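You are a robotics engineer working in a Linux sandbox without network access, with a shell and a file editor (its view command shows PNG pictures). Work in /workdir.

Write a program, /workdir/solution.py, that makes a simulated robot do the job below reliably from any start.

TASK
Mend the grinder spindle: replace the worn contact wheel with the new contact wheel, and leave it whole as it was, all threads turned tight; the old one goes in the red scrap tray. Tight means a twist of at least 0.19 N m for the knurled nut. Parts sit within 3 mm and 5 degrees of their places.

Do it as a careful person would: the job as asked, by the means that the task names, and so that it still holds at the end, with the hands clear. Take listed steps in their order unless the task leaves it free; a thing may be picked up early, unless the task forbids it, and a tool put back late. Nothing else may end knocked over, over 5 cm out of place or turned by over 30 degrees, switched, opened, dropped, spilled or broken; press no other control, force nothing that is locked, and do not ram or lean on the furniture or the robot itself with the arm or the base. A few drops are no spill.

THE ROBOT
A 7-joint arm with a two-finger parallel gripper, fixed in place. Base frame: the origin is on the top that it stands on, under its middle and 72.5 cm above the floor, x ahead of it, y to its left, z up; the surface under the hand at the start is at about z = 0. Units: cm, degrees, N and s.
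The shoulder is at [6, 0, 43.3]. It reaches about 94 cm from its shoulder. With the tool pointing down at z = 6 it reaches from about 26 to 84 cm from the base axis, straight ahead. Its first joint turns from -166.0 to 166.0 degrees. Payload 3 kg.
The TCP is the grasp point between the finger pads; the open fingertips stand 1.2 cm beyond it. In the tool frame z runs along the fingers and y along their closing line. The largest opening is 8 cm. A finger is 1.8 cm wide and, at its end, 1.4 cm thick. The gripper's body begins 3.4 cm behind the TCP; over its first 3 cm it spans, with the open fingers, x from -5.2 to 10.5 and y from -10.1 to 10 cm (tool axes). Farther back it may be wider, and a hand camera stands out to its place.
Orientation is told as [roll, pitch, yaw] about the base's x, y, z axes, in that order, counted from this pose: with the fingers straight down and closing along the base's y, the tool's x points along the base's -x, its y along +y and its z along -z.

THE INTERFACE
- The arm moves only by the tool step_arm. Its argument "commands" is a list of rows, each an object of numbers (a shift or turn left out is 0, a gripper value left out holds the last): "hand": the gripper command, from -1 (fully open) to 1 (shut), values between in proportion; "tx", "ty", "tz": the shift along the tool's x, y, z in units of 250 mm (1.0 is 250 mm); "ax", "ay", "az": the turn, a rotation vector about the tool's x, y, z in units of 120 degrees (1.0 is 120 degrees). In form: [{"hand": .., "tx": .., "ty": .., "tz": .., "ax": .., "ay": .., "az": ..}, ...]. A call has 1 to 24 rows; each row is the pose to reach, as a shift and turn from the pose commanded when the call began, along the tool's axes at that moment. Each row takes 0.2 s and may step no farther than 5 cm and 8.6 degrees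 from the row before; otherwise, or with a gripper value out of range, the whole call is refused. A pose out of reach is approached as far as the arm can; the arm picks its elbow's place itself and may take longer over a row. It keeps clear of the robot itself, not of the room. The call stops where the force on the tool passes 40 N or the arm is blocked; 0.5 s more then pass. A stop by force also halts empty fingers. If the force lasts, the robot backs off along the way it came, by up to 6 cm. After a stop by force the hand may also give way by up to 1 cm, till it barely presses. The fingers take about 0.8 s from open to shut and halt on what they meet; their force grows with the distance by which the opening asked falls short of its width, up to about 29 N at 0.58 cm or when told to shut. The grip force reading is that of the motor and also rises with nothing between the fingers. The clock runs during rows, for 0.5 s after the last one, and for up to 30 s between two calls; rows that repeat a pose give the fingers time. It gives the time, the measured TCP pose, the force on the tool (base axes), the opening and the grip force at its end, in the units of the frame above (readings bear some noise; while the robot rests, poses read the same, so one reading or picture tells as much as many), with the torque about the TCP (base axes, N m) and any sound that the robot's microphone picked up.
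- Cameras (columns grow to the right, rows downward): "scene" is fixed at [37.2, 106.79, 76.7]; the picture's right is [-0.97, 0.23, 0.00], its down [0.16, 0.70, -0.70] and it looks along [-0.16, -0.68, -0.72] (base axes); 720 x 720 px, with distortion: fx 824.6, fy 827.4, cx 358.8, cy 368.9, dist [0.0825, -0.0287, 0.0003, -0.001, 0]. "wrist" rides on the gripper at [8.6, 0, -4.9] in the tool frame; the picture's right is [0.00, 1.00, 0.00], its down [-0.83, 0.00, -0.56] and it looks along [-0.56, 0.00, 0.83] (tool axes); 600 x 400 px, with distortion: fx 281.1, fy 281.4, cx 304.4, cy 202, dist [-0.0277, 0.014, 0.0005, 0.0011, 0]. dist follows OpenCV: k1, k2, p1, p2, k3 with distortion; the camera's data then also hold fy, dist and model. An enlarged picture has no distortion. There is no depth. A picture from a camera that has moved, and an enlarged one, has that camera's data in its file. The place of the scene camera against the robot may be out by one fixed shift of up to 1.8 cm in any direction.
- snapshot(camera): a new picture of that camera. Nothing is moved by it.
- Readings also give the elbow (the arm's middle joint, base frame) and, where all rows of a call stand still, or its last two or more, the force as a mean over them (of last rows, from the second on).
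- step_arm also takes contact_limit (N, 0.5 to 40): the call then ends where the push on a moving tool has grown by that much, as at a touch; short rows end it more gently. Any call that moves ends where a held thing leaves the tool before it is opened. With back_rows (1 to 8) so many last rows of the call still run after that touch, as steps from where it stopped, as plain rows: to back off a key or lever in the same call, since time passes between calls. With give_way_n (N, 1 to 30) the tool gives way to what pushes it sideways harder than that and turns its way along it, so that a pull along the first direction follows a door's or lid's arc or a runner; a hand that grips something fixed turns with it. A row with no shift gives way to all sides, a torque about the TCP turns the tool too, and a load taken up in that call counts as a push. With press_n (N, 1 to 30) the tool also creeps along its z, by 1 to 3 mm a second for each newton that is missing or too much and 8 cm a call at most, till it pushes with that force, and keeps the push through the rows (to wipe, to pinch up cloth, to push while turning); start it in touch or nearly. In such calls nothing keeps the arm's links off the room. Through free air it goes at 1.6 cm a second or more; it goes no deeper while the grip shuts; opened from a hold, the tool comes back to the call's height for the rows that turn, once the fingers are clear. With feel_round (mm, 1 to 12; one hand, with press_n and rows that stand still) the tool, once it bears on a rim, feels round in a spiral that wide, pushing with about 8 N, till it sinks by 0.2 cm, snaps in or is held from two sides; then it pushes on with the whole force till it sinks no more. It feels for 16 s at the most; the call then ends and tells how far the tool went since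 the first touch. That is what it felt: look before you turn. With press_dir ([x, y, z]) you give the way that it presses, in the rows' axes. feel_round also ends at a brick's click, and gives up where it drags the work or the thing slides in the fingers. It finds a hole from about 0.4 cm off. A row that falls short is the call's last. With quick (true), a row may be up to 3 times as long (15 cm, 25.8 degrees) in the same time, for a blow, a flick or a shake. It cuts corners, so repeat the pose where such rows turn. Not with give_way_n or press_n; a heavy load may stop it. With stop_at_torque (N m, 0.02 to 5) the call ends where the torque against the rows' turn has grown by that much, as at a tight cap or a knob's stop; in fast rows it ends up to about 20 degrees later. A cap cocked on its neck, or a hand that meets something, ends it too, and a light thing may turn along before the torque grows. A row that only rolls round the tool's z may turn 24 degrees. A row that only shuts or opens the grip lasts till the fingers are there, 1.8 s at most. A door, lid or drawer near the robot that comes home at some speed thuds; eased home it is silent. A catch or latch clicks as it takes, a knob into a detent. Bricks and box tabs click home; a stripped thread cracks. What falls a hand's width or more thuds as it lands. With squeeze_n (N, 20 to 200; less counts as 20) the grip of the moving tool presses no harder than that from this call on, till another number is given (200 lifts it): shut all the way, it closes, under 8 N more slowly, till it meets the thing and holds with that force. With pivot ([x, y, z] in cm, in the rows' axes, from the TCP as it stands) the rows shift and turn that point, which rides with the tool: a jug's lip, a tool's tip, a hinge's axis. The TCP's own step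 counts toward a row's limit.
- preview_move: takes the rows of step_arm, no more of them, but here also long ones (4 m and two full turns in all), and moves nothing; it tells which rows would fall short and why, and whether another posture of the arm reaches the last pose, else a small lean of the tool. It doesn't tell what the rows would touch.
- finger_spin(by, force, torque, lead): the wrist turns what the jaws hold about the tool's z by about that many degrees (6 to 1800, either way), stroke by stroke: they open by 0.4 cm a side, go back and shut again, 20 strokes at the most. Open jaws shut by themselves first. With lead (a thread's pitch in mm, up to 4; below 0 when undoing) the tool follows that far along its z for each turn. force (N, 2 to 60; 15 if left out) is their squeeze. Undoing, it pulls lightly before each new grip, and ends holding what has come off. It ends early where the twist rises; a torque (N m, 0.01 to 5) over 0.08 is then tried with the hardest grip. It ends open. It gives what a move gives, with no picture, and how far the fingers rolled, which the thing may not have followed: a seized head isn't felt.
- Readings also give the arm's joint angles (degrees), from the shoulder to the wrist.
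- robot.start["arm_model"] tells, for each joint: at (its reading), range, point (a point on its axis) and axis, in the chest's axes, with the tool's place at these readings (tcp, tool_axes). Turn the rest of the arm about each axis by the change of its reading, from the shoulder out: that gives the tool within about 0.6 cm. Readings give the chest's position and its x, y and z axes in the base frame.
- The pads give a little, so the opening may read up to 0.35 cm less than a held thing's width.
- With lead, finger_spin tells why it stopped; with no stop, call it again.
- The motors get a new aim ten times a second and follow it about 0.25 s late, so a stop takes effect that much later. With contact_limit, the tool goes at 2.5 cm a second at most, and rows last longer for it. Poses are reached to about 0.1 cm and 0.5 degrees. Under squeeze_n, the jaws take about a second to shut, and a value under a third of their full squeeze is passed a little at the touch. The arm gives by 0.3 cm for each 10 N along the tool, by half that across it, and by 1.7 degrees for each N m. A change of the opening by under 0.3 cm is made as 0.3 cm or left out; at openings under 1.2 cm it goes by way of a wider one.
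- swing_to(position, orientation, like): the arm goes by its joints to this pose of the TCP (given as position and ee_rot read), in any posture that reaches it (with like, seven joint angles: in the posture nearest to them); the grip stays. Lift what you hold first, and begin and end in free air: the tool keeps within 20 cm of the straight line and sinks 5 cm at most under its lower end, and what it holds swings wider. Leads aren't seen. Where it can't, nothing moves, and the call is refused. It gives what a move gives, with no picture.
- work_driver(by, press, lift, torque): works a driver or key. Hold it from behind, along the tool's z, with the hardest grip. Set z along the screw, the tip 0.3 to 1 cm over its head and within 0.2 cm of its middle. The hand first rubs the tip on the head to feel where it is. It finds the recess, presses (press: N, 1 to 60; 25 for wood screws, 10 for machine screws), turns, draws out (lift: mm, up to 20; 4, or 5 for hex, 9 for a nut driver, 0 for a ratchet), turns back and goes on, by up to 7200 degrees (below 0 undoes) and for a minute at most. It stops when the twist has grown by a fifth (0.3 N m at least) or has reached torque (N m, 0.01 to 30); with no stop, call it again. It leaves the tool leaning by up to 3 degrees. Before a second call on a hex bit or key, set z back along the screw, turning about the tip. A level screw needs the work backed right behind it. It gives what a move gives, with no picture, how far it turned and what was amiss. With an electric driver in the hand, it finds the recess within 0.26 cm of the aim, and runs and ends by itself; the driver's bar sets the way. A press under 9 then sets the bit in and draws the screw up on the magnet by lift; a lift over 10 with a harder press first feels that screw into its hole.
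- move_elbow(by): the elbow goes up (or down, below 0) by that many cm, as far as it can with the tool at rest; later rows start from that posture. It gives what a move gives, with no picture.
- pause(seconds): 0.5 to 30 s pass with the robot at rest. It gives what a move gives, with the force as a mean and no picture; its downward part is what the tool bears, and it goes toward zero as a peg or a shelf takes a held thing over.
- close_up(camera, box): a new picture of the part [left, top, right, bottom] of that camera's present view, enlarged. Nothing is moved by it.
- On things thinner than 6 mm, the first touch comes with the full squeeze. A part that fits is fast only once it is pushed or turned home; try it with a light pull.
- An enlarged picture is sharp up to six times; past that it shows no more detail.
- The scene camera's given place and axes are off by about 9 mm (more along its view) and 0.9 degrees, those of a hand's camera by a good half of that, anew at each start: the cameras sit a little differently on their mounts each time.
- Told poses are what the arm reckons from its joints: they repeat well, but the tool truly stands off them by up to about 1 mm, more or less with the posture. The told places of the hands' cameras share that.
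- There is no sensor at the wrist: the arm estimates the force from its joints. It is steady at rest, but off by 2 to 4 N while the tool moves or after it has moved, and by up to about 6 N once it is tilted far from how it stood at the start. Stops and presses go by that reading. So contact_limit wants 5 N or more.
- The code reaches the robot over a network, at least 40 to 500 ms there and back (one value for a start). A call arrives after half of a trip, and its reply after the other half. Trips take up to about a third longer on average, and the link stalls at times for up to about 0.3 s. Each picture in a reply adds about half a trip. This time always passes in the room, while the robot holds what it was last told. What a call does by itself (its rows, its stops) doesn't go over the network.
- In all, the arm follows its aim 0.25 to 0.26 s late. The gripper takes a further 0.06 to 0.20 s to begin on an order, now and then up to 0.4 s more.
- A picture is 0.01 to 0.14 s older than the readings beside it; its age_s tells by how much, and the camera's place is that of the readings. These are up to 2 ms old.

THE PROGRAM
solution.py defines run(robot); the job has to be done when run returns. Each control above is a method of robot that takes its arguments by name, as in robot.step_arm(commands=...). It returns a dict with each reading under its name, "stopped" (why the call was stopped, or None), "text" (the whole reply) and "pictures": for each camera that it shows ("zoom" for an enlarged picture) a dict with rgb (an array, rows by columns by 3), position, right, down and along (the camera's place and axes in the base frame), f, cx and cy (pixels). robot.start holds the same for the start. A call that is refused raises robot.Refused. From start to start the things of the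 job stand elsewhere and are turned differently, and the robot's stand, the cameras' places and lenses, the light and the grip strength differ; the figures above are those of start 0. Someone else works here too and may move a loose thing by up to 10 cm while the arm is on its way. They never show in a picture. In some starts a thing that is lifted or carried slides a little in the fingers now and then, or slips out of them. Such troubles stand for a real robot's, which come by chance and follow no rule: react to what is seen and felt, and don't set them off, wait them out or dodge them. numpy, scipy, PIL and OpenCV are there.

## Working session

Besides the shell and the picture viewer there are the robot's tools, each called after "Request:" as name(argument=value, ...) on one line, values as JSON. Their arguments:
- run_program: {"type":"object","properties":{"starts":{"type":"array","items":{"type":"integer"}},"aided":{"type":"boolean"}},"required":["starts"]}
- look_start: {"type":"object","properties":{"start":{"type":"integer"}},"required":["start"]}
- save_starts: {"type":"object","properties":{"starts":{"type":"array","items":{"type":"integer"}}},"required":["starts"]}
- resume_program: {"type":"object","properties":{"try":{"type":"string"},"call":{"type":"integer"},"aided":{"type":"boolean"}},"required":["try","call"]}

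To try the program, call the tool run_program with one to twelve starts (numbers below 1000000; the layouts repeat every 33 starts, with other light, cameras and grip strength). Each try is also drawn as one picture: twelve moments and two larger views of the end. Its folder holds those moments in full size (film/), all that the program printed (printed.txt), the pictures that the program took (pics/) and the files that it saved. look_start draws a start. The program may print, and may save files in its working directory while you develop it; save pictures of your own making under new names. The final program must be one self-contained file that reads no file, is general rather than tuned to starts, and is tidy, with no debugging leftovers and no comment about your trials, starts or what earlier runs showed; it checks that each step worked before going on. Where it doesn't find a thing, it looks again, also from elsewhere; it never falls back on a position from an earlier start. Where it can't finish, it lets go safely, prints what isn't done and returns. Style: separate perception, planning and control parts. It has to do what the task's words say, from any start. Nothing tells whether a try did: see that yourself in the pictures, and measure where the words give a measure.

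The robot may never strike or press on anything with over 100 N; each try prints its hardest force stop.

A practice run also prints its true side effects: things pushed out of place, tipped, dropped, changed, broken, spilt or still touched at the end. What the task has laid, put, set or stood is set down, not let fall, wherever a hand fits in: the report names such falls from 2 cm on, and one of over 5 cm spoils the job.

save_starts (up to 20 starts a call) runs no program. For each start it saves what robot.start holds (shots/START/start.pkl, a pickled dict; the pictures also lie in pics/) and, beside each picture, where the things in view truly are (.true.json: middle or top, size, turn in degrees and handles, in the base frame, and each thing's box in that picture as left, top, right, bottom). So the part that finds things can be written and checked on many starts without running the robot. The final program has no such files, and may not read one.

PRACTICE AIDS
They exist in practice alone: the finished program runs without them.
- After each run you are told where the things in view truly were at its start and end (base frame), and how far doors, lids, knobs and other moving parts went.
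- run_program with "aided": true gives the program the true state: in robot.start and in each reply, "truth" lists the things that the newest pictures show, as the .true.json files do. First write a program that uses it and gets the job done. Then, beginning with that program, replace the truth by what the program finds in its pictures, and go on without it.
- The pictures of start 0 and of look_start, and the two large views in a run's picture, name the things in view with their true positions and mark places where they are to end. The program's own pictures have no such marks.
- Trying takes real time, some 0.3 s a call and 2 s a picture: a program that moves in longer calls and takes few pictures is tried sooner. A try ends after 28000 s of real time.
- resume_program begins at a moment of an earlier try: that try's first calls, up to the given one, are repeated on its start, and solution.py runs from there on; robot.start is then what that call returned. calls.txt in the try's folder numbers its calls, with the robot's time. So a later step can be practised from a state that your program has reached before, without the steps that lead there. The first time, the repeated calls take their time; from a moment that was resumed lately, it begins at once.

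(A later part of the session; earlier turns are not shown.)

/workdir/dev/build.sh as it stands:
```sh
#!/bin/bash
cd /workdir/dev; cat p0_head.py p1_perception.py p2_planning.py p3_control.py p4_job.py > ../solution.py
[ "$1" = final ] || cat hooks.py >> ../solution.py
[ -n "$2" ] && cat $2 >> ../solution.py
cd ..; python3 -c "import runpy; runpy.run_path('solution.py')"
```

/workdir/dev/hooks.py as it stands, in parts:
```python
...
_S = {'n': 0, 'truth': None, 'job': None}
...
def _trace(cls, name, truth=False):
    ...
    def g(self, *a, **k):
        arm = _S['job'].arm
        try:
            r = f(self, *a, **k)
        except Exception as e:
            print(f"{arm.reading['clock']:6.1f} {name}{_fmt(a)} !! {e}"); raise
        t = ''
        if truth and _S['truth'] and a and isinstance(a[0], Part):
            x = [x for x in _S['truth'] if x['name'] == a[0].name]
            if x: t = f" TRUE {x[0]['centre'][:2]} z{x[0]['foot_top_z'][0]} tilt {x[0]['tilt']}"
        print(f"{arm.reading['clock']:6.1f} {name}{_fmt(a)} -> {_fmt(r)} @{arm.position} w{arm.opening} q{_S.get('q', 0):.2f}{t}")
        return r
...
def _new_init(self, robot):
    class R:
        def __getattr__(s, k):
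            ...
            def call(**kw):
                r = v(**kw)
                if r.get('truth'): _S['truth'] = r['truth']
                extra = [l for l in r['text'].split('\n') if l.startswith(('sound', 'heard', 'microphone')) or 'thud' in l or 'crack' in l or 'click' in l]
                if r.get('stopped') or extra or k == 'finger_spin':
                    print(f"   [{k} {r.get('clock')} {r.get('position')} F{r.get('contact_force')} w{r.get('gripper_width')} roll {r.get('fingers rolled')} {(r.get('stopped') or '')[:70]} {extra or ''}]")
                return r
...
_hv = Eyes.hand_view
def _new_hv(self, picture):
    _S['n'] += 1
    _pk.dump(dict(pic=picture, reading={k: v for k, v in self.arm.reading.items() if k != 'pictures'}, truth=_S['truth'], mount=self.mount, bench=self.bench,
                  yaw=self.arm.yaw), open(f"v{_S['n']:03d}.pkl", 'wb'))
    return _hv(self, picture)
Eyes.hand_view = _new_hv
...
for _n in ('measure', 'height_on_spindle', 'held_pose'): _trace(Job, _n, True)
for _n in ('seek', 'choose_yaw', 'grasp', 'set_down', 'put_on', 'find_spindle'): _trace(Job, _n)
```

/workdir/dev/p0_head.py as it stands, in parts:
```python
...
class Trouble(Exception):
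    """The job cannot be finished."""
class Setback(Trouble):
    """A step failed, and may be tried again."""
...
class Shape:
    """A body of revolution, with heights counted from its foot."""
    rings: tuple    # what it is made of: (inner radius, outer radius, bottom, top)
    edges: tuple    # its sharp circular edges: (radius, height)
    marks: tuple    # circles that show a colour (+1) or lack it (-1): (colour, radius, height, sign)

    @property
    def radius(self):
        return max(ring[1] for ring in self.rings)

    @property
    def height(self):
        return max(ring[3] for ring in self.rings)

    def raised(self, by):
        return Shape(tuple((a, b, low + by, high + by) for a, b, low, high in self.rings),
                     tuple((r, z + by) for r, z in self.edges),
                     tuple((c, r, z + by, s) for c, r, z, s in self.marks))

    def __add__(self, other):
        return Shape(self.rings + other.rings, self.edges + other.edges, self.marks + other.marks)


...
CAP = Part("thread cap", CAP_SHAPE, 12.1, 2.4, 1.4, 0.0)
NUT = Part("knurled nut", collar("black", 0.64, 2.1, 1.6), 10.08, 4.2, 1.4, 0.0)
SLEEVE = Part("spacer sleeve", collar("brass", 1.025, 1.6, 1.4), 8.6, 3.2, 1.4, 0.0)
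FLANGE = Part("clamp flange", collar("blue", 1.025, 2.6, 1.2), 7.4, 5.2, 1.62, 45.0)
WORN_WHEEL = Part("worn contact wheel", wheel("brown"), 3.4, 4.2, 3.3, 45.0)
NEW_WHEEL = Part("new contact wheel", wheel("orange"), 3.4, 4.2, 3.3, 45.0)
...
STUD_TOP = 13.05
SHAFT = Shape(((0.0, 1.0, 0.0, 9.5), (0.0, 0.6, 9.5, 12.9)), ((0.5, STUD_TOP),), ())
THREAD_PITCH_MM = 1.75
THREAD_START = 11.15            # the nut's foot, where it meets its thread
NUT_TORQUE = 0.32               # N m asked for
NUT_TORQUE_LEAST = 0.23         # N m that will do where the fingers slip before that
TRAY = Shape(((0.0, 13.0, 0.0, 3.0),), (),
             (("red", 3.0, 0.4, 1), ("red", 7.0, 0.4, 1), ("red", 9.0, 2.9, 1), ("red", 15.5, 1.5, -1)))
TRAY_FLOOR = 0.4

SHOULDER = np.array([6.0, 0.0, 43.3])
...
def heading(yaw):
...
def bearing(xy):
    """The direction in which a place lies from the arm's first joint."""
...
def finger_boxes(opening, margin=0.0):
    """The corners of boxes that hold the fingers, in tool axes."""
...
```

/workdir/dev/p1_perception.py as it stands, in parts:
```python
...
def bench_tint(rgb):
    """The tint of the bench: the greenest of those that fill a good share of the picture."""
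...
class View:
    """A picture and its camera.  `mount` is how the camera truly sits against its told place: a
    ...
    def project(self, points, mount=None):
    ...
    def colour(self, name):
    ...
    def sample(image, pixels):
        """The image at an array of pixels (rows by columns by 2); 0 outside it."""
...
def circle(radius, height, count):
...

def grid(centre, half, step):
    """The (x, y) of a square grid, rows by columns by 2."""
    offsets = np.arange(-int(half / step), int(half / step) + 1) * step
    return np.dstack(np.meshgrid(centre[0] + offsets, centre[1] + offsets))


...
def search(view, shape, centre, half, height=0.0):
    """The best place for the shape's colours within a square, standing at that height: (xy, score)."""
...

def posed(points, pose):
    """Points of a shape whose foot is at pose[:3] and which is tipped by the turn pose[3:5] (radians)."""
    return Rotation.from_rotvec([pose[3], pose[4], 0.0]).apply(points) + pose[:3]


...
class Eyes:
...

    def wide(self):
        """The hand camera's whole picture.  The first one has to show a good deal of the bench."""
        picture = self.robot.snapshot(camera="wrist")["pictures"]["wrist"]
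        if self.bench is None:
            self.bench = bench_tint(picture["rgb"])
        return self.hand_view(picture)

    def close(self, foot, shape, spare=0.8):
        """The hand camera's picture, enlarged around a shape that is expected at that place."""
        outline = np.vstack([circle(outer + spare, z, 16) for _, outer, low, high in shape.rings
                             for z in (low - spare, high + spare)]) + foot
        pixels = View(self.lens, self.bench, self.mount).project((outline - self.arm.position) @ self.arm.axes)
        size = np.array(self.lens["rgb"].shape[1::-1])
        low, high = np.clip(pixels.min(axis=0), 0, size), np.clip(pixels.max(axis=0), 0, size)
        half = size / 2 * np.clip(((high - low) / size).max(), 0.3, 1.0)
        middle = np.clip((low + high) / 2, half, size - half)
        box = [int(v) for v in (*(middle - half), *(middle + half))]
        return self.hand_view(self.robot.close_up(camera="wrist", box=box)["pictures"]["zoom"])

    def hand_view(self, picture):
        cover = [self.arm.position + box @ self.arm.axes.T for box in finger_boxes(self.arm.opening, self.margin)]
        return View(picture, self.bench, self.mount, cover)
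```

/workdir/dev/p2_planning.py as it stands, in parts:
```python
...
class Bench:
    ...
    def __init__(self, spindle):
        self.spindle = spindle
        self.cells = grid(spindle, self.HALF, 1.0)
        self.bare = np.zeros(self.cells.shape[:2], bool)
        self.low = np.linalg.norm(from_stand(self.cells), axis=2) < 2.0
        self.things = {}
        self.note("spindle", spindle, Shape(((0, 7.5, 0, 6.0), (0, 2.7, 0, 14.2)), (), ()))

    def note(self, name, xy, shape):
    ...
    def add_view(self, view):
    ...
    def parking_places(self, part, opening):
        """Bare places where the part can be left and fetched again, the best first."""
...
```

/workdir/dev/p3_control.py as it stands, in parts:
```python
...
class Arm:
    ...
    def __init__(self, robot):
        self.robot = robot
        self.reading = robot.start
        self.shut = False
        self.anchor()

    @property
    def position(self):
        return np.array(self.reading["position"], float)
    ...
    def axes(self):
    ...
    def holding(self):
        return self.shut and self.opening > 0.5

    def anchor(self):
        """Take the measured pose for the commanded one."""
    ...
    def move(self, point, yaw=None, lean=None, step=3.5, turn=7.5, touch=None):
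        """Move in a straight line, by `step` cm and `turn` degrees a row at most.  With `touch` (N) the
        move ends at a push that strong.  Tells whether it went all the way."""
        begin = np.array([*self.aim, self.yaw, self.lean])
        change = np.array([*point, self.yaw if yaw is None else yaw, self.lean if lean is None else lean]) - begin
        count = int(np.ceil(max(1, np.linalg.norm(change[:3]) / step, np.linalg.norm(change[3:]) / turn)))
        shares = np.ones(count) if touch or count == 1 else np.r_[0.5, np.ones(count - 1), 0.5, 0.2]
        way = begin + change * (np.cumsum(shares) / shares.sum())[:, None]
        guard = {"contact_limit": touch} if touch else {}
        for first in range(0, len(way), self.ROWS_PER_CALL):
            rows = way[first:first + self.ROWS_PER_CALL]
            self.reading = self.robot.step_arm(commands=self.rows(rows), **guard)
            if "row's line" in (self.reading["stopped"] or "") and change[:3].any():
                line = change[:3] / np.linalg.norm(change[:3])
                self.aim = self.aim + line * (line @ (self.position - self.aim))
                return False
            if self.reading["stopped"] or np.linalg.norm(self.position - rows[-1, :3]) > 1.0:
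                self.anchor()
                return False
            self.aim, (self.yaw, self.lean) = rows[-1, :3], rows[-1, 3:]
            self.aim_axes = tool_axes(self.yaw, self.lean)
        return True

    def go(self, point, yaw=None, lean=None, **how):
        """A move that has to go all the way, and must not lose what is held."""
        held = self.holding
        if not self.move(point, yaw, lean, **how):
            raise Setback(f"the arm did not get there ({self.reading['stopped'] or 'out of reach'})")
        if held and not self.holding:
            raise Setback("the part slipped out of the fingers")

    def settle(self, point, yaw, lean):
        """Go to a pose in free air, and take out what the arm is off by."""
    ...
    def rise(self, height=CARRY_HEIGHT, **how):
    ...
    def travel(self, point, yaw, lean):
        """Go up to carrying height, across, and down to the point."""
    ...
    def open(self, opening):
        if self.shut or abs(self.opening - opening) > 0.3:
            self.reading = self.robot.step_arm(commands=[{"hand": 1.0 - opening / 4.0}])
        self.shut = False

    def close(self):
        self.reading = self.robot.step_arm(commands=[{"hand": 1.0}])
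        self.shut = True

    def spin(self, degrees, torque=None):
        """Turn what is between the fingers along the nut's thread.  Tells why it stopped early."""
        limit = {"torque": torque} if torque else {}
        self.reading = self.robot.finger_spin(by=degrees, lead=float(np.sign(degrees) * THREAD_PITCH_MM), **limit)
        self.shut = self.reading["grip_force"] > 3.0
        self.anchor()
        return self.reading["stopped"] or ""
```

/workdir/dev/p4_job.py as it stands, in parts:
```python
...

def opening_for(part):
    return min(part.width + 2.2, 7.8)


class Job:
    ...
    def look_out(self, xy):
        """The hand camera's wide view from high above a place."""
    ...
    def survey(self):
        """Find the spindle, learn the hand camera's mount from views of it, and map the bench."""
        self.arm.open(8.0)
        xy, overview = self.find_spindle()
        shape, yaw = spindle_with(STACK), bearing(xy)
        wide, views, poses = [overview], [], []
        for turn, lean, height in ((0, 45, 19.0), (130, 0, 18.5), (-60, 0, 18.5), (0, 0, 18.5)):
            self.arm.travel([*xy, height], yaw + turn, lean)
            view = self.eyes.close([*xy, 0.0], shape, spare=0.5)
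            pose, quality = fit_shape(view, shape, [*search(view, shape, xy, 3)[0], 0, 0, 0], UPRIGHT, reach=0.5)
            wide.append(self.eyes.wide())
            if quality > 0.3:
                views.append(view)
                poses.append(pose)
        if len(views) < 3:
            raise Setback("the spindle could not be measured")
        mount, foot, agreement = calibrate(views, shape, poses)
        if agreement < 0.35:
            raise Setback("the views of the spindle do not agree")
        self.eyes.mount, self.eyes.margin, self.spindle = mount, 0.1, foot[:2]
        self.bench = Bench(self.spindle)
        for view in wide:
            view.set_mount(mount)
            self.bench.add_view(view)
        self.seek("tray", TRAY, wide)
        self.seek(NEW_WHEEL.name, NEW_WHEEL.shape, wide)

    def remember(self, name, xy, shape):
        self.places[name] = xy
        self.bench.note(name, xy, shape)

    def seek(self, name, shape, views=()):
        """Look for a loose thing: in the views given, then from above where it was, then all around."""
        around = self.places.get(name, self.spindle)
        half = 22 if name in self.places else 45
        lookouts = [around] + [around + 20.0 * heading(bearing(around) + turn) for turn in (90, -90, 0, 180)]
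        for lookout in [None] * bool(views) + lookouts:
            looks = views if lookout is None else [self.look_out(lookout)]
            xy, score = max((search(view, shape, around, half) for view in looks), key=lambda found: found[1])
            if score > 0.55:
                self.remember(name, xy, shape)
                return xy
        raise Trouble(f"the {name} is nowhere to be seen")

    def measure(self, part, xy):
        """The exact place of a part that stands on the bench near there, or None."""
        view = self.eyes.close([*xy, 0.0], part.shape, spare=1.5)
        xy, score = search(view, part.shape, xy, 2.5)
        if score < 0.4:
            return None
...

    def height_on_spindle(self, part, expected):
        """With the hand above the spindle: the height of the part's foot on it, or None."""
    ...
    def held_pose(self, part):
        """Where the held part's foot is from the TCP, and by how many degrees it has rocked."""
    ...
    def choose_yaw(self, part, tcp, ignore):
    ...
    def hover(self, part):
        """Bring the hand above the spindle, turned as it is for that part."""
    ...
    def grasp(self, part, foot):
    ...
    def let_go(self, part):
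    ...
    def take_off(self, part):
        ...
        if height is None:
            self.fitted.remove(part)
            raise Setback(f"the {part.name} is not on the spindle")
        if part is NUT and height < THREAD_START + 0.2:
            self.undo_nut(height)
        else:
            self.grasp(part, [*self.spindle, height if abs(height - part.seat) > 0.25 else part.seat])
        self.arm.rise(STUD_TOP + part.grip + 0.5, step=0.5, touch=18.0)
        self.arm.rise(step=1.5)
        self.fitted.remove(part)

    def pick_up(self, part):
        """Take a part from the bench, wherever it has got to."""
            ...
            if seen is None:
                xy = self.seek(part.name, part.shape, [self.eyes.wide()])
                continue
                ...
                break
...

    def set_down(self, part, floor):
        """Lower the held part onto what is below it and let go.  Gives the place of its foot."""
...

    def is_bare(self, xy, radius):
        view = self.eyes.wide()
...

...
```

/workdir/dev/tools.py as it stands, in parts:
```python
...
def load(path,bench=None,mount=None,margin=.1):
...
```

```bash
cd /workdir && python3 - <<'EOF'
import re
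def sub(path, a, b, n=1):
    s=open(path).read(); assert s.count(a)>=1, (path, a); open(path,'w').write(s.replace(a,b) if n==0 else s.replace(a,b,n))
h='dev/p0_head.py'
sub(h,'''NUT_TORQUE = 0.32               # N m asked for
NUT_TORQUE_LEAST = 0.23         # N m that will do where the fingers slip before that
TRAY = Shape(((0.0, 13.0, 0.0, 3.0),), (),
             (("red", 3.0, 0.4, 1), ("red", 7.0, 0.4, 1), ("red", 9.0, 2.9, 1), ("red", 15.5, 1.5, -1)))
TRAY_FLOOR = 0.4
''','''NUT_TORQUE = 0.24               # N m that the nut has to withstand
NUT_TORQUE_SNUG = 0.35          # N m that it is given after that, if the grip allows
TRAY = Shape(((0.0, 13.0, 0.0, 3.0),))
TRAY_SIDE = 19.0
TRAY_FLOOR = 0.4
''')
sub(h,'''    rings: tuple    # what it is made of: (inner radius, outer radius, bottom, top)
    edges: tuple    # its sharp circular edges: (radius, height)
    marks: tuple    # circles that show a colour (+1) or lack it (-1): (colour, radius, height, sign)
''','''    rings: tuple        # what it is made of: (inner radius, outer radius, bottom, top)
    edges: tuple = ()   # its sharp circular edges: (radius, height)
    marks: tuple = ()   # circles that show a colour (+1) or lack it (-1): (colour, radius, height, sign)
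''')
sub(h,"((0.5, STUD_TOP),), ())","((0.5, STUD_TOP),))")
p='dev/p1_perception.py'
sub(p,'''def posed(points, pose):''','''def find_tray(view, centre, half):
    """The middle of the red square that best fills what the view shows near a place, or None.
    Its corners are enough."""
    step = 0.25
    places = grid(centre, half + TRAY_SIDE, step)
    pixels = view.project(np.dstack([places, np.full(places.shape[:2], TRAY.height - 0.5)]))
    red, bench = (view.sample(view.colour(name) * view.open, pixels) for name in ("red", "bench"))
    offsets = grid((0, 0), 0.75 * TRAY_SIDE, step)
    distance = np.linalg.norm(places - centre, axis=2)
    fits = []
    for yaw in range(0, 90, 5):
        square = np.maximum(abs(offsets @ heading(yaw)), abs(offsets @ heading(yaw + 90))) < TRAY_SIDE / 2
        reds, bare = (cv2.filter2D(image, -1, square * step ** 2, borderType=cv2.BORDER_CONSTANT)
                      for image in (red, bench))
        score = np.where(distance < half, reds - bare - 0.05 * distance, -np.inf)
        best = np.unravel_index(score.argmax(), score.shape)
        fits.append((score[best], reds[best], bare[best], places[best]))
    _, reds, bare, xy = max(fits, key=lambda fit: fit[0])
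    seen = view.sample(view.open, view.project(np.array([[[*xy, TRAY_FLOOR]]])))[0, 0] > 0.5
    return xy if reds > (90.0 if seen else 12.0) and bare < 0.25 * reds else None


def posed(points, pose):''')
sub(p,'''    def wide(self):
        """The hand camera's whole picture.  The first one has to show a good deal of the bench."""
        picture = self.robot.snapshot(camera="wrist")["pictures"]["wrist"]
        if self.bench is None:
            self.bench = bench_tint(picture["rgb"])
        return self.hand_view(picture)
''','''    def wide(self, held=None):
        """The hand camera's whole picture, less the part that is held.  The first one has to show
        a good deal of the bench."""
        picture = self.robot.snapshot(camera="wrist")["pictures"]["wrist"]
        if self.bench is None:
            self.bench = bench_tint(picture["rgb"])
        hull = [outline(held.shape, 0.3) + self.arm.position - [0, 0, held.grip]] if held else []
        return self.hand_view(picture, hull)
''')
sub(p,'''        outline = np.vstack([circle(outer + spare, z, 16) for _, outer, low, high in shape.rings
                             for z in (low - spare, high + spare)]) + foot
        pixels = View(self.lens, self.bench, self.mount).project((outline - self.arm.position) @ self.arm.axes)
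''','''        around = (outline(shape, spare) + foot - self.arm.position) @ self.arm.axes
        pixels = View(self.lens, self.bench, self.mount).project(around)
''')
sub(p,'''    def hand_view(self, picture):
        cover = [self.arm.position + box @ self.arm.axes.T for box in finger_boxes(self.arm.opening, self.margin)]
        return View(picture, self.bench, self.mount, cover)''','''    def hand_view(self, picture, cover=()):
        fingers = [self.arm.position + box @ self.arm.axes.T for box in finger_boxes(self.arm.opening, self.margin)]
        return View(picture, self.bench, self.mount, [*fingers, *cover])''')
sub(p,'''def grid(centre, half, step):''','''def outline(shape, spare):
    """Points all around a shape, that far out from it."""
    return np.vstack([circle(outer + spare, z, 24) for _, outer, low, high in shape.rings
                      for z in (low - spare, high + spare)])


def grid(centre, half, step):''')
sub('dev/p2_planning.py',"(0, 2.7, 0, 14.2)), (), ()))","(0, 2.7, 0, 14.2))))")
c='dev/p3_control.py'
sub(c,"        self.shut = False\n        self.anchor()\n\n    @property\n    def position","        self.gripped = None         # the opening at which the fingers shut on something\n        self.anchor()\n\n    @property\n    def position")
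sub(c,"return self.shut and self.opening > 0.5","return self.gripped is not None and self.gripped > 0.5 and abs(self.opening - self.gripped) < 0.3")
sub(c,'''        if not self.move(point, yaw, lean, **how):
            raise Setback(f"the arm did not get there ({self.reading['stopped'] or 'out of reach'})")
        if held and not self.holding:
            raise Setback("the part slipped out of the fingers")
''','''        arrived = self.move(point, yaw, lean, **how)
        if held and not self.holding:
            raise Setback("it slipped out of the fingers")
        if not arrived:
            raise Setback(f"the arm did not get there ({self.reading['stopped'] or 'out of reach'})")
''')
sub(c,'''        if self.shut or abs(self.opening - opening) > 0.3:''','''        if self.gripped is not None or abs(self.opening - opening) > 0.3:''')
sub(c,'''        self.shut = False

    def close''','''        self.gripped = None

    def close''')
sub(c,"        self.shut = True\n","        self.gripped = self.opening\n")
sub(c,'''        self.shut = self.reading["grip_force"] > 3.0
''','''        self.gripped = self.opening if self.reading["grip_force"] > 3.0 else None
''')
sub(c,'''            if "row's line" in (self.reading["stopped"] or "") and change[:3].any():''','''            if "left the tool" in (self.reading["stopped"] or ""):
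                self.gripped = 0.0
            if "row's line" in (self.reading["stopped"] or "") and change[:3].any():''')
j='dev/p4_job.py'
s=open(j).read()
s=s.replace('''        self.seek("tray", TRAY, wide)
        self.seek(NEW_WHEEL.name, NEW_WHEEL.shape, wide)
''','''        self.seek(NEW_WHEEL, wide)
        self.seek_tray(wide)
''')
a=s.index("    def seek(self"); b=s.index("    def measure(self")
s=s[:a]+'''    def looks(self, around, views=()):
        """The views given, then one from above a place, then more from all around it."""
        yield from views
        yield self.look_out(around)
        for turn in (90, -90, 0, 180):
            yield self.look_out(around + 20.0 * heading(bearing(around) + turn))

    def seek(self, part, views=()):
        """Look for a part on the bench, beginning where it was last seen."""
        around = self.places.get(part.name, self.spindle)
        for view in self.looks(around, views):
            xy, score = search(view, part.shape, around, 22 if part.name in self.places else 45)
            if score > 0.6:
                return self.remember(part.name, xy, part.shape)
        raise Trouble(f"the {part.name} is nowhere to be seen")

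    def seek_tray(self, views=()):
        around = self.places.get("tray", self.spindle)
        for view in self.looks(around, views):
            xy = find_tray(view, around, 45)
            if xy is not None:
                return self.remember("tray", xy, TRAY)
        raise Trouble("the tray is nowhere to be seen")

'''+s[b:]
s=s.replace('''        self.bench.note(name, xy, shape)

''','''        self.bench.note(name, xy, shape)
        return xy

''')
s=s.replace("xy = self.seek(part.name, part.shape, [self.eyes.wide()])","xy = self.seek(part, [self.eyes.wide()])")
s=s.replace('''            self.fitted.remove(part)
            raise Setback(f"the {part.name} is not on the spindle")''','''            raise Setback("it is not on the spindle")''')
s=s.replace('''        self.arm.rise(STUD_TOP + part.grip + 0.5, step=0.5, touch=18.0)
        self.arm.rise(step=1.5)
        self.fitted.remove(part)
''','''        self.fitted.remove(part)
        self.lift_off(part)

    def lift_off(self, part):
        self.arm.rise(STUD_TOP + part.grip + 0.5, step=0.5, touch=18.0)
        self.arm.rise(step=1.5)
''')
a=s.index("    def is_bare(self"); 
s=s[:a]+'''    def is_bare(self, xy, part):
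        """With the part in hand above a place: whether nothing lies there."""
        view = self.eyes.wide(part)
        self.bench.add_view(view)
        rings = [circle(r, 0.0, 24) for r in np.linspace(0.5, part.shape.radius + 3.0, 6)]
        pixels = view.project(np.vstack(rings) + [*xy, 0.0])[None]
        seen = view.sample(view.open, pixels) > 0.99
        return (view.sample(view.colour("bench"), pixels)[seen] < 0.3).sum() <= 3

    def park(self, part):
        """Leave the held part on a bare place of the bench."""
        taken = []
        for xy in self.bench.parking_places(part, opening_for(part)):
            if any(np.linalg.norm(xy - other) < 6.0 for other in taken):
                continue
            self.arm.travel([*xy, part.grip + 7.0], self.choose_yaw(part, [*xy, part.grip], []), part.lean)
            if self.is_bare(xy, part):
                self.remember(part.name, self.set_down(part, 0.0), part.shape)
                return
            taken.append(xy)
        raise Trouble(f"there is no room on the bench for the {part.name}")

    def lay_in_tray(self, part):
        """Lay the held wheel in the middle of the tray."""
        xy = self.places["tray"]
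        for _ in range(5):
            yaw = self.choose_yaw(part, [*xy, TRAY_FLOOR + part.grip], ["tray"])
            self.arm.travel([*xy, TRAY.height + part.grip + 2.0], yaw, part.lean)
            seen = find_tray(self.eyes.wide(part), xy, 15)
            if seen is None:
                raise Setback("the tray is not where it was")
            moved, xy = np.linalg.norm(seen - xy), self.remember("tray", seen, TRAY)
            if moved < 1.2:
                self.places[part.name] = self.set_down(part, TRAY_FLOOR)
                return
        raise Setback("the middle of the tray could not be found")

    def put_on(self, part):
        """Slide the held part down the spindle, as far as it goes."""
        arm = self.arm
        self.hover(part)
        offset, rock = self.held_pose(part)
        if abs(rock) > 4.0:
            raise Setback("it has rocked in the fingers")
        over = self.spindle - offset[:2]
        arm.settle([*over, STUD_TOP + 0.6 - offset[2]], arm.yaw, arm.lean)
        rest = THREAD_START if part is NUT else part.seat
        arm.move([*over, rest + 0.6 - offset[2]], step=0.35, touch=9.0)
        if arm.position[2] + offset[2] < rest + 0.8:
            arm.move([*over, rest - 0.25 - offset[2]], step=0.15, touch=7.0)
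        if not arm.holding:
            raise Setback("it slipped out of the fingers")
        if arm.position[2] + offset[2] > rest + 0.25:
            raise Setback("it did not go down the spindle")
        self.fitted.append(part)

    def tighten_nut(self):
        for _ in range(5):
            if "torque asked" in self.arm.spin(1080, NUT_TORQUE):
                self.arm.spin(30, NUT_TORQUE_SNUG)
                return
        raise Setback("it does not get tight")

    def recover(self, part):
        """After a setback: get the hand free, and find out where the part is."""
        arm = self.arm
        if arm.holding and part not in self.fitted:
            if np.linalg.norm(arm.position[:2] - self.spindle) < 3.0:
                self.lift_off(part)
            return self.park(part)
        lost_at = arm.position[:2]
        self.let_go(part)
        if part in self.fitted:
            self.fitted.remove(part)
        if np.linalg.norm(lost_at - self.spindle) < 6.0:
            self.hover(part)
            if self.height_on_spindle(part, part.seat) is not None:
                return self.fitted.append(part)
        self.places[part.name] = lost_at
        self.seek(part)

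    # ---- the steps ----

    def remove(self, part):
        if part in self.fitted:
            self.take_off(part)
            self.park(part)

    def scrap(self, part):
        self.seek_tray([self.look_out(self.places["tray"])])
        if part in self.fitted:
            self.take_off(part)
        else:
            self.pick_up(part)
        self.lay_in_tray(part)
        view = self.eyes.wide()
        tray = find_tray(view, self.places["tray"], 15)
        xy, score = search(view, part.shape, self.places[part.name], 10, TRAY_FLOOR)
        if tray is None or score < 0.5 or np.linalg.norm(xy - tray) > 3.5:
            raise Setback("it does not lie in the tray")

    def install(self, part):
        if part not in self.fitted:
            self.pick_up(part)
            self.put_on(part)
        elif part in (NUT, CAP):
            self.hover(part)
            self.grasp(part, [*self.spindle, self.height_on_spindle(part, part.seat) or part.seat])
        if part is NUT:
            self.tighten_nut()
        self.let_go(part)
        self.hover(part)
        height = self.height_on_spindle(part, part.seat)
        if height is None or abs(height - part.seat) > 0.25:
            raise Setback("it is not seated")

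    def attempt(self, step, part):
        """Do a step; after a setback, find the part again and start the step anew."""
        for number in range(ATTEMPTS):
            try:
                if number:
                    self.recover(part)
                return step(part)
            except Setback as setback:
                print(f"{part.name}: {setback}")
        raise Trouble(f"the {part.name} could not be handled")

    def mend(self):
        self.survey()
        for part in (CAP, NUT, SLEEVE, FLANGE):
            self.attempt(self.remove, part)
        self.attempt(self.scrap, WORN_WHEEL)
        for part in (NEW_WHEEL, FLANGE, SLEEVE, NUT, CAP):
            self.attempt(self.install, part)
        self.arm.rise(25.0)


def run(robot):
    Job(robot).mend()
'''
s=s.replace("def opening_for(part):","ATTEMPTS = 6\n\n\ndef opening_for(part):")
open(j,'w').write(s)
k='dev/hooks.py'
sub(k,"def _new_hv(self, picture):","def _new_hv(self, picture, *a):")
sub(k,"return _hv(self, picture)","return _hv(self, picture, *a)")
sub(k,"for _n in ('seek', 'choose_yaw', 'grasp', 'set_down', 'put_on', 'find_spindle'): _trace(Job, _n)","""_trace(Job, 'seek', True)
for _n in ('seek_tray', 'choose_yaw', 'set_down', 'put_on', 'find_spindle', 'is_bare', 'recover'): _trace(Job, _n)
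_ftray = find_tray
def find_tray(*a):
    r = _ftray(*a); print('   tray', r, 'v', _S['n'], [x['top'] for x in _S['truth'] or [] if 'top' in x]); return r""")
sub(k,"q{_S.get('q', 0):.2f}{t}","q{_S.get('q', 0):.2f} v{_S['n']}{t}")
sub(k,"""extra = [l for l in r['text'].split('\\n') if l.startswith(('sound', 'heard', 'microphone')) or 'thud' in l or 'crack' in l or 'click' in l]""","""extra = [l for l in r['text'].split('\\n') if l.startswith('heard')]""")
EOF
dev/build.sh && cat > /tmp/t.py <<'EOF'
exec(open('/workdir/dev/tools.py').read())
import time
for f in sorted(glob.glob('runs/015_start1/v00*.pkl')):
    v=load(f); t=time.time(); print(f, find_tray(v,np.array([20.3,43.3]),45), round(time.time()-t,2))
EOF
python3 /tmp/t.py
```

```text
runs/015_start1/v001.pkl [42.8  61.55] 0.33
runs/015_start1/v002.pkl None 0.31
runs/015_start1/v003.pkl None 0.3
runs/015_start1/v004.pkl [ 0.8 36.3] 0.3
runs/015_start1/v005.pkl None 0.31
runs/015_start1/v006.pkl [41.8 60.3] 0.27
runs/015_start1/v007.pkl [42.3  60.05] 0.27
runs/015_start1/v008.pkl [41.05 61.3 ] 0.29
runs/015_start1/v009.pkl [42.05 60.55] 0.31
```

```bash
cd /workdir && python3 - <<'EOF'
def sub(path, a, b, n=1):
    s=open(path).read(); assert s.count(a)>=1, (path, a); open(path,'w').write(s.replace(a,b) if n==0 else s.replace(a,b,n))
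p='dev/p1_perception.py'
sub(p,'''def find_tray(view, centre, half):
    """The middle of the red square that best fills what the view shows near a place, or None.
    Its corners are enough."""''','''def find_tray(view, centre, half, least=100.0):
    """The middle of the red square that best fits what the view shows near a place, or None where
    under `least` square cm of it are seen."""''')
sub(p,'''    seen = view.sample(view.open, view.project(np.array([[[*xy, TRAY_FLOOR]]])))[0, 0] > 0.5
    return xy if reds > (90.0 if seen else 12.0) and bare < 0.25 * reds else None''','''    return xy if reds > least and bare < 0.25 * reds else None''')
sub('dev/p4_job.py',"find_tray(self.eyes.wide(part), xy, 15)","find_tray(self.eyes.wide(part), xy, 15, least=8.0)")
sub('dev/hooks.py',"def find_tray(*a):\n    r = _ftray(*a)","def find_tray(*a, **k):\n    r = _ftray(*a, **k)")
EOF
dev/build.sh
```

```text
(no output)
```

Request:
run_program(starts=[1,0,2,3], aided=true)

```text
start 1: the program crashed; ended at 453 s after 195 calls; force stops 0; side effects: none; picture: runs/017_start1/film.png
truly, at the start (base frame, cm): new contact wheel middle [3.4, 36.9, 2.0], turned -129.0 degrees; clamp flange middle [20.4, 43.3, 8.0], turned -135.0 degrees; spacer sleeve middle [20.4, 43.3, 9.3], turned -135.0 degrees; knurled nut middle [20.4, 43.3, 10.9], turned -135.0 degrees; thread cap middle [20.4, 43.3, 13.1], turned -135.0 degrees; worn contact wheel middle [20.4, 43.3, 5.4], turned -135.0 degrees; red scrap tray top [43.7, 62.4, 0.4], turned -135.0 degrees; leaflet middle [35.2, 19.9, 13.3], turned -126.0 degrees
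truly, at the end (base frame, cm): new contact wheel middle [20.4, 43.2, 5.4], turned 108.0 degrees; clamp flange middle [-11.7, 27.3, 0.6], turned -140.0 degrees; spacer sleeve middle [-0.7, 50.9, 0.7], turned -83.0 degrees; knurled nut middle [14.2, 59.3, 0.8], turned 157.0 degrees; thread cap middle [6.4, 55.4, 1.0], turned -103.0 degrees; worn contact wheel middle [43.3, 62.0, 2.4], turned -7.0 degrees; red scrap tray top [43.7, 62.4, 0.4], turned -135.0 degrees
5,43.28,6.70),(spindle)) -> 71.65 @[ 3.35 36.91  3.3 ] w4.17 q1.00 v26
 405.8 held_pose(new contact wheel) -> ([-0.04 -0.06 -3.36],0.16) @[20.36 43.22 17.76] w4.17 q0.91 v27 TRUE [20.3, 43.2] z14.4 tilt 0
   [step_arm 416.0 [20.38, 43.27, 6.72] F[1.6, 1.2, -3.2] w4.17 roll None stopped in row 6: the force on the tool changed by as much as was aske ]
 416.0 put_on(new contact wheel) -> None @[20.38 43.27  6.72] w4.17 q0.91 v27
 420.1 choose_yaw(new contact wheel,(20.35,43.28,6.70),(spindle)) -> 71.65 @[20.36 43.23 17.78] w6.36 q0.91 v27
 421.1 height_on_spindle(new contact wheel,3.40) -> 3.33 @[20.36 43.25 17.75] w6.36 q0.97 v28 TRUE [20.4, 43.2] z3.4 tilt 0
 421.1 choose_yaw(clamp flange,(-11.70,27.29,1.62),()) -> 72.97 @[20.36 43.25 17.75] w6.36 q0.97 v28
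 429.6 measure(clamp flange,[-11.7   27.29]) -> [-11.69  27.26] @[-11.71  27.31   7.27] w7.95 q0.97 v29 TRUE [-11.7, 27.2] z0.0 tilt 0
 439.3 choose_yaw(clamp flange,(20.35,43.28,9.02),(spindle)) -> 71.65 @[-11.7   27.28   1.62] w5.1 q0.97 v29
   [step_arm 441.1 [-11.61, 27.31, 11.49] F[0.9, -0.4, 1.6] w0.0 roll None stopped in row 5: the held thing left the tool; the commanded pose is  ]
 441.1 put_on(clamp flange) !! it slipped out of the fingers
clamp flange: it slipped out of the fingers
 451.7 seek(clamp flange) -> [-11.69  27.23] @[-12.16  28.2   34.04] w7.36 q0.97 v30 TRUE [-11.7, 27.3] z0.0 tilt 0
 451.7 recover(clamp flange) -> None @[-12.16  28.2   34.04] w7.36 q0.97 v30
 451.7 choose_yaw(clamp flange,(-11.69,27.23,1.62),()) !! the hand finds no room for the clamp flange
Traceback (most recent call last):
  File "solution.py", line 1021, in run
    Job(robot).mend()
    ~~~~~~~~~~~~~~~^^
  File "solution.py", line 1016, in mend
    self.attempt(self.install, part)
    ~~~~~~~~~~~~^^^^^^^^^^^^^^^^^^^^
  File "solution.py", line 1005, in attempt
    return step(part)
  File "solution.py", line 986, in install
    self.pick_up(part)
    ~~~~~~~~~~~~^^^^^^
  File "solution.py", line 848, in pick_up
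    yaw = self.choose_yaw(part, [*xy, part.grip], [])
  File "solution.py", line 1040, in g
    r = f(self, *a, **k)
  File "solution.py", line 794, in choose_yaw
    raise Trouble(f"the hand finds no room for the {part.name}")
<run_path>.Trouble: the hand finds no room for the clamp flange

start 0: the program ran to its end; ended at 796 s after 312 calls; force stops 0; side effects: none; picture: runs/017_start0/film.png
truly, at the start (base frame, cm): new contact wheel middle [2.1, 33.2, 2.0], turned -125.0 degrees; clamp flange middle [20.3, 43.3, 8.0], turned -135.0 degrees; spacer sleeve middle [20.3, 43.3, 9.3], turned -135.0 degrees; knurled nut middle [20.3, 43.3, 10.9], turned -135.0 degrees; thread cap middle [20.3, 43.3, 13.1], turned -135.0 degrees; worn contact wheel middle [20.3, 43.3, 5.4], turned -135.0 degrees; red scrap tray top [43.7, 62.4, 0.4], turned -135.0 degrees; leaflet middle [41.7, 29.8, 13.3], turned -138.0 degrees
truly, at the end (base frame, cm): new contact wheel middle [20.3, 43.3, 5.4], turned -140.0 degrees; clamp flange middle [20.3, 43.3, 8.0], turned -145.0 degrees; spacer sleeve middle [20.4, 43.3, 9.3], turned -135.0 degrees; knurled nut middle [20.3, 43.3, 10.9], turned 121.0 degrees; thread cap middle [20.3, 43.3, 13.1], turned -130.0 degrees; worn contact wheel middle [43.7, 62.3, 2.4], turned -5.0 degrees; red scrap tray top [43.7, 62.4, 0.4], turned -135.0 degrees; leaflet middle [41.7, 29.8, 13.3], turned -138.0 degrees; red scrap tray middle [43.7, 62.4, 1.5], turned -135.0 degrees
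.14 q0.93 v33
 536.2 choose_yaw(spacer sleeve,(20.31,43.32,10.00),(spindle)) -> 71.71 @[20.37 43.25 17.79] w5.43 q0.93 v33
 540.4 height_on_spindle(spacer sleeve,8.60) -> 8.56 @[20.38 43.41 17.78] w5.43 q1.00 v34 TRUE [20.4, 43.3] z8.6 tilt 0
 540.4 choose_yaw(knurled nut,(3.13,51.23,1.40),()) -> 103.21 @[20.38 43.41 17.78] w5.43 q1.00 v34
 546.9 measure(knurled nut,[ 3.13 51.23]) -> [ 3.05 51.34] @[ 3.17 51.22  6.51] w8.0 q0.98 v35 TRUE [3.1, 51.3] z0.0 tilt 0
 555.4 choose_yaw(knurled nut,(20.31,43.32,11.48),(spindle)) -> 71.71 @[ 3.04 51.3   1.48] w4.12 q0.98 v35
 564.0 held_pose(knurled nut) -> ([-0.02  0.04 -1.5 ],0.39) @[20.26 43.34 17.77] w4.12 q0.95 v36 TRUE [20.3, 43.3] z16.3 tilt 0
   [step_arm 573.1 [20.35, 43.28, 12.61] F[-1.6, 1.2, -3.7] w4.12 roll None stopped in row 6: the force on the tool changed by as much as was aske ]
 573.1 put_on(knurled nut) -> None @[20.35 43.28 12.61] w4.12 q0.95 v36
   [finger_spin 639.2 [20.35, 43.28, 12.03] F[-1.0, -0.2, -0.2] w6.31 roll 1040.0  ]
   [finger_spin 703.4 [20.35, 43.27, 11.45] F[0.6, -1.4, -1.2] w6.25 roll 900.0  ]
   [finger_spin 738.8 [20.34, 43.32, 11.28] F[-0.2, -1.8, 0.2] w6.16 roll 184.0 the twist at the wrist rose to the torque asked for ]
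   [finger_spin 751.5 [20.34, 43.3, 11.27] F[0.6, -0.5, -0.2] w6.17 roll 1.0 the twist at the wrist rose to the torque asked for ]
 754.7 choose_yaw(knurled nut,(20.31,43.32,11.48),(spindle)) -> 71.71 @[20.36 43.3  17.83] w6.17 q0.95 v36
 758.0 height_on_spindle(knurled nut,10.08) -> 9.98 @[20.35 43.31 17.81] w6.17 q0.98 v37 TRUE [20.3, 43.3] z10.1 tilt 0
 758.0 choose_yaw(thread cap,(10.18,57.25,1.40),()) -> 85.83 @[20.35 43.31 17.81] w6.17 q0.98 v37
 764.2 measure(thread cap,[10.18 57.25]) -> [10.17 57.24] @[10.18 57.27  5.56] w7.96 q0.96 v38 TRUE [10.2, 57.2] z0.0 tilt 0
 771.8 choose_yaw(thread cap,(20.31,43.32,13.50),(spindle)) -> 71.71 @[10.18 57.2   1.38] w2.32 q0.96 v38
 780.1 held_pose(thread cap) -> ([-0.03  0.05 -1.4 ],0.06) @[20.38 43.29 17.88] w2.32 q0.94 v39 TRUE [20.4, 43.3] z16.5 tilt 0
   [step_arm 786.9 [20.34, 43.28, 13.43] F[-0.7, -0.6, -0.8] w2.32 roll None stopped in row 6: the force on the tool changed by as much as was aske ['heard: snap']]
 786.9 put_on(thread cap) -> None @[20.34 43.28 13.43] w2.32 q0.94 v39
 790.8 choose_yaw(thread cap,(20.31,43.32,13.50),(spindle)) -> 71.71 @[20.32 43.2  17.81] w4.62 q0.94 v39
 794.0 height_on_spindle(thread cap,12.10) -> 12.02 @[20.35 43.3  17.84] w4.62 q0.97 v40 TRUE [20.3, 43.3] z12.1 tilt 0

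start 2: the program ran to its end; ended at 780 s after 295 calls; force stops 0; side effects: none; picture: runs/017_start2/film.png
truly, at the start (base frame, cm): new contact wheel middle [31.1, -6.3, 2.0], turned 107.0 degrees; clamp flange middle [39.7, -23.9, 8.0], turned 135.0 degrees; spacer sleeve middle [39.7, -23.9, 9.3], turned 135.0 degrees; knurled nut middle [39.7, -23.9, 10.9], turned 135.0 degrees; thread cap middle [39.7, -23.9, 13.1], turned 135.0 degrees; worn contact wheel middle [39.7, -23.9, 5.4], turned 135.0 degrees; red scrap tray top [58.8, -47.2, 0.4], turned 135.0 degrees; leaflet middle [13.0, -41.4, 13.3], turned 122.0 degrees
truly, at the end (base frame, cm): new contact wheel middle [39.7, -23.9, 5.4], turned -4.0 degrees; clamp flange middle [39.7, -23.9, 8.0], turned 145.0 degrees; spacer sleeve middle [39.7, -23.9, 9.3], turned 155.0 degrees; knurled nut middle [39.7, -23.9, 10.9], turned -42.0 degrees; thread cap middle [39.8, -23.9, 13.2], turned 136.0 degrees; worn contact wheel middle [58.7, -47.2, 2.4], turned -101.0 degrees; red scrap tray top [58.8, -47.2, 0.4], turned 135.0 degrees; leaflet middle [13.0, -41.4, 13.3], turned 122.0 degrees; red scrap tray middle [58.8, -47.2, 1.5], turned 135.0 degrees
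10.00),(spindle)) -> -35.22 @[ 39.76 -23.91  17.79] w5.38 q0.99 v34
 532.2 height_on_spindle(spacer sleeve,8.60) -> 8.57 @[ 39.77 -23.82  17.77] w5.38 q0.99 v35 TRUE [39.7, -23.9] z8.6 tilt 0
 532.2 choose_yaw(knurled nut,(47.59,-5.86,1.40),()) -> 11.98 @[ 39.77 -23.82  17.77] w5.38 q0.99 v35
 540.1 measure(knurled nut,[47.59 -5.86]) -> [47.62 -5.83] @[47.61 -5.89  6.54] w7.99 q0.97 v36 TRUE [47.6, -5.9] z0.0 tilt 0
 550.4 choose_yaw(knurled nut,(39.74,-23.82,11.48),(spindle)) -> -35.22 @[47.65 -5.83  1.34] w4.16 q0.97 v36
 556.5 held_pose(knurled nut) -> ([-0.02  0.02 -1.37],-0.46) @[ 39.76 -23.81  17.81] w4.16 q1.00 v37 TRUE [39.7, -23.9] z16.5 tilt 0
   [step_arm 562.1 [39.78, -23.84, 12.46] F[0.4, -0.6, -5.2] w4.16 roll None stopped in row 6: the force on the tool changed by as much as was aske ]
 562.1 put_on(knurled nut) -> None @[ 39.78 -23.84  12.46] w4.16 q1.00 v37
   [finger_spin 629.3 [39.72, -23.81, 11.81] F[-0.1, -1.6, -2.2] w6.37 roll 1050.0  ]
   [finger_spin 694.5 [39.84, -23.74, 11.31] F[-1.5, -1.0, -1.5] w6.34 roll 900.0  ]
   [finger_spin 730.3 [39.71, -23.81, 11.14] F[-1.0, -0.4, -2.3] w6.34 roll 184.0 the twist at the wrist rose to the torque asked for ]
   [finger_spin 743.5 [39.7, -23.8, 11.12] F[-1.0, -1.0, -2.0] w6.17 roll 1.0 the twist at the wrist rose to the torque asked for ]
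 746.4 choose_yaw(knurled nut,(39.74,-23.82,11.48),(spindle)) -> -35.22 @[ 39.64 -23.75  17.79] w6.17 q1.00 v37
 747.4 height_on_spindle(knurled nut,10.08) -> 9.99 @[ 39.73 -23.83  17.77] w6.17 q0.98 v38 TRUE [39.7, -23.9] z10.1 tilt 0
 747.4 choose_yaw(thread cap,(55.71,-15.77,1.40),()) -> -17.60 @[ 39.73 -23.83  17.77] w6.17 q0.98 v38
 753.1 measure(thread cap,[ 55.71 -15.77]) -> [ 55.7  -15.76] @[ 55.73 -15.76   5.63] w7.95 q0.98 v39 TRUE [55.8, -15.9] z0.0 tilt 0
 760.0 choose_yaw(thread cap,(39.74,-23.82,13.50),(spindle)) -> -35.22 @[ 55.66 -15.72   1.41] w2.31 q0.98 v39
 767.0 held_pose(thread cap) -> ([ 0.04 -0.   -1.46],0.38) @[ 39.75 -23.84  17.78] w2.31 q0.95 v40 TRUE [39.8, -23.9] z16.4 tilt 0
   [step_arm 772.1 [39.75, -23.78, 13.58] F[-1.4, -0.9, -1.1] w2.31 roll None stopped in row 6: the force on the tool changed by as much as was aske ]
 772.1 put_on(thread cap) -> None @[ 39.75 -23.78  13.58] w2.31 q0.95 v40
 775.6 choose_yaw(thread cap,(39.74,-23.82,13.50),(spindle)) -> -35.22 @[ 39.66 -23.76  17.75] w4.59 q0.95 v40
 778.3 height_on_spindle(thread cap,12.10) -> 12.13 @[ 39.73 -23.83  17.77] w4.59 q0.99 v41 TRUE [39.8, -23.9] z12.2 tilt 0

start 3: the program crashed; ended at 803 s after 317 calls; force stops 0; side effects: none; picture: runs/017_start3/film.png
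truly, at the start (base frame, cm): new contact wheel middle [22.4, 11.5, 2.0], turned -115.0 degrees; clamp flange middle [34.5, 29.1, 8.0], turned -135.0 degrees; spacer sleeve middle [34.5, 29.1, 9.3], turned -135.0 degrees; knurled nut middle [34.5, 29.1, 10.9], turned -135.0 degrees; thread cap middle [34.5, 29.1, 13.1], turned -135.0 degrees; worn contact wheel middle [34.5, 29.1, 5.4], turned -135.0 degrees; red scrap tray top [57.8, 48.2, 0.4], turned -135.0 degrees; leaflet middle [49.0, 5.5, 13.3], turned -142.0 degrees
truly, at the end (base frame, cm): new contact wheel middle [34.5, 29.1, 5.4], turned -104.0 degrees; clamp flange middle [34.5, 29.2, 8.0], turned -139.0 degrees; spacer sleeve middle [34.5, 29.2, 9.3], turned -136.0 degrees; knurled nut middle [34.5, 29.1, 10.9], turned -130.0 degrees; thread cap middle [61.6, 86.4, 1.2], turned -128.0 degrees; worn contact wheel middle [58.0, 48.2, 2.4], turned -9.0 degrees; red scrap tray top [57.8, 48.2, 0.4], turned -135.0 degrees; red scrap tray middle [57.8, 48.2, 1.5], turned -135.0 degrees; leaflet middle [49.0, 5.5, 13.3], turned -142.0 degrees
 29.   12.46] w4.17 q1.00 v40
   [finger_spin 656.1 [34.55, 29.05, 11.92] F[0.8, -0.3, -1.3] w6.33 roll 1050.0  ]
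   [finger_spin 723.1 [34.56, 29.16, 11.55] F[1.1, -2.2, -1.5] w6.33 roll 900.0  ]
   [finger_spin 760.7 [34.54, 29.03, 11.38] F[-0.2, 0.6, -2.6] w6.16 roll 209.0 the twist at the wrist rose to the torque asked for ]
   [finger_spin 774.8 [34.54, 29.0, 11.33] F[-1.4, -1.1, -1.5] w6.16 roll 2.0 the twist at the wrist rose to the torque asked for ]
 777.6 choose_yaw(knurled nut,(34.56,29.07,11.48),(spindle)) -> 45.50 @[34.51 28.99 17.73] w6.16 q1.00 v40
 780.2 height_on_spindle(knurled nut,10.08) -> 10.00 @[34.54 29.08 17.76] w6.16 q1.00 v41 TRUE [34.5, 29.1] z10.1 tilt 0
 780.2 choose_yaw(thread cap,(30.57,45.01,1.40),()) -> 61.37 @[34.54 29.08 17.76] w6.16 q1.00 v41
 785.5 measure(thread cap,[30.57 45.01]) -> [30.59 45.02] @[30.55 45.02  5.6 ] w7.94 q1.00 v42 TRUE [30.5, 45.1] z0.0 tilt 0
 792.0 choose_yaw(thread cap,(34.56,29.07,13.50),(spindle)) -> 45.50 @[30.56 45.08  1.34] w2.31 q1.00 v42
   [step_arm 795.7 [32.09, 38.6, 17.75] F[0.7, 0.1, -1.7] w0.0 roll None stopped in row 4: the held thing left the tool; the commanded pose is  ['heard: thud']]
 795.7 put_on(thread cap) !! it slipped out of the fingers
thread cap: it slipped out of the fingers
 802.6 seek(thread cap) -> [46.82 47.33] @[32.08 38.57 34.01] w4.65 q1.00 v43 TRUE [61.6, 86.4] z-0.4 tilt 90
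 802.6 recover(thread cap) -> None @[32.08 38.57 34.01] w4.65 q1.00 v43
 802.6 choose_yaw(thread cap,(46.82,47.33,1.40),()) !! the hand finds no room for the thread cap
Traceback (most recent call last):
  File "solution.py", line 1021, in run
    Job(robot).mend()
    ~~~~~~~~~~~~~~~^^
  File "solution.py", line 1016, in mend
    self.attempt(self.install, part)
    ~~~~~~~~~~~~^^^^^^^^^^^^^^^^^^^^
  File "solution.py", line 1005, in attempt
    return step(part)
  File "solution.py", line 986, in install
    self.pick_up(part)
    ~~~~~~~~~~~~^^^^^^
  File "solution.py", line 848, in pick_up
    yaw = self.choose_yaw(part, [*xy, part.grip], [])
  File "solution.py", line 1040, in g
    r = f(self, *a, **k)
  File "solution.py", line 794, in choose_yaw
    raise Trouble(f"the hand finds no room for the {part.name}")
<run_path>.Trouble: the hand finds no room for the thread cap
```

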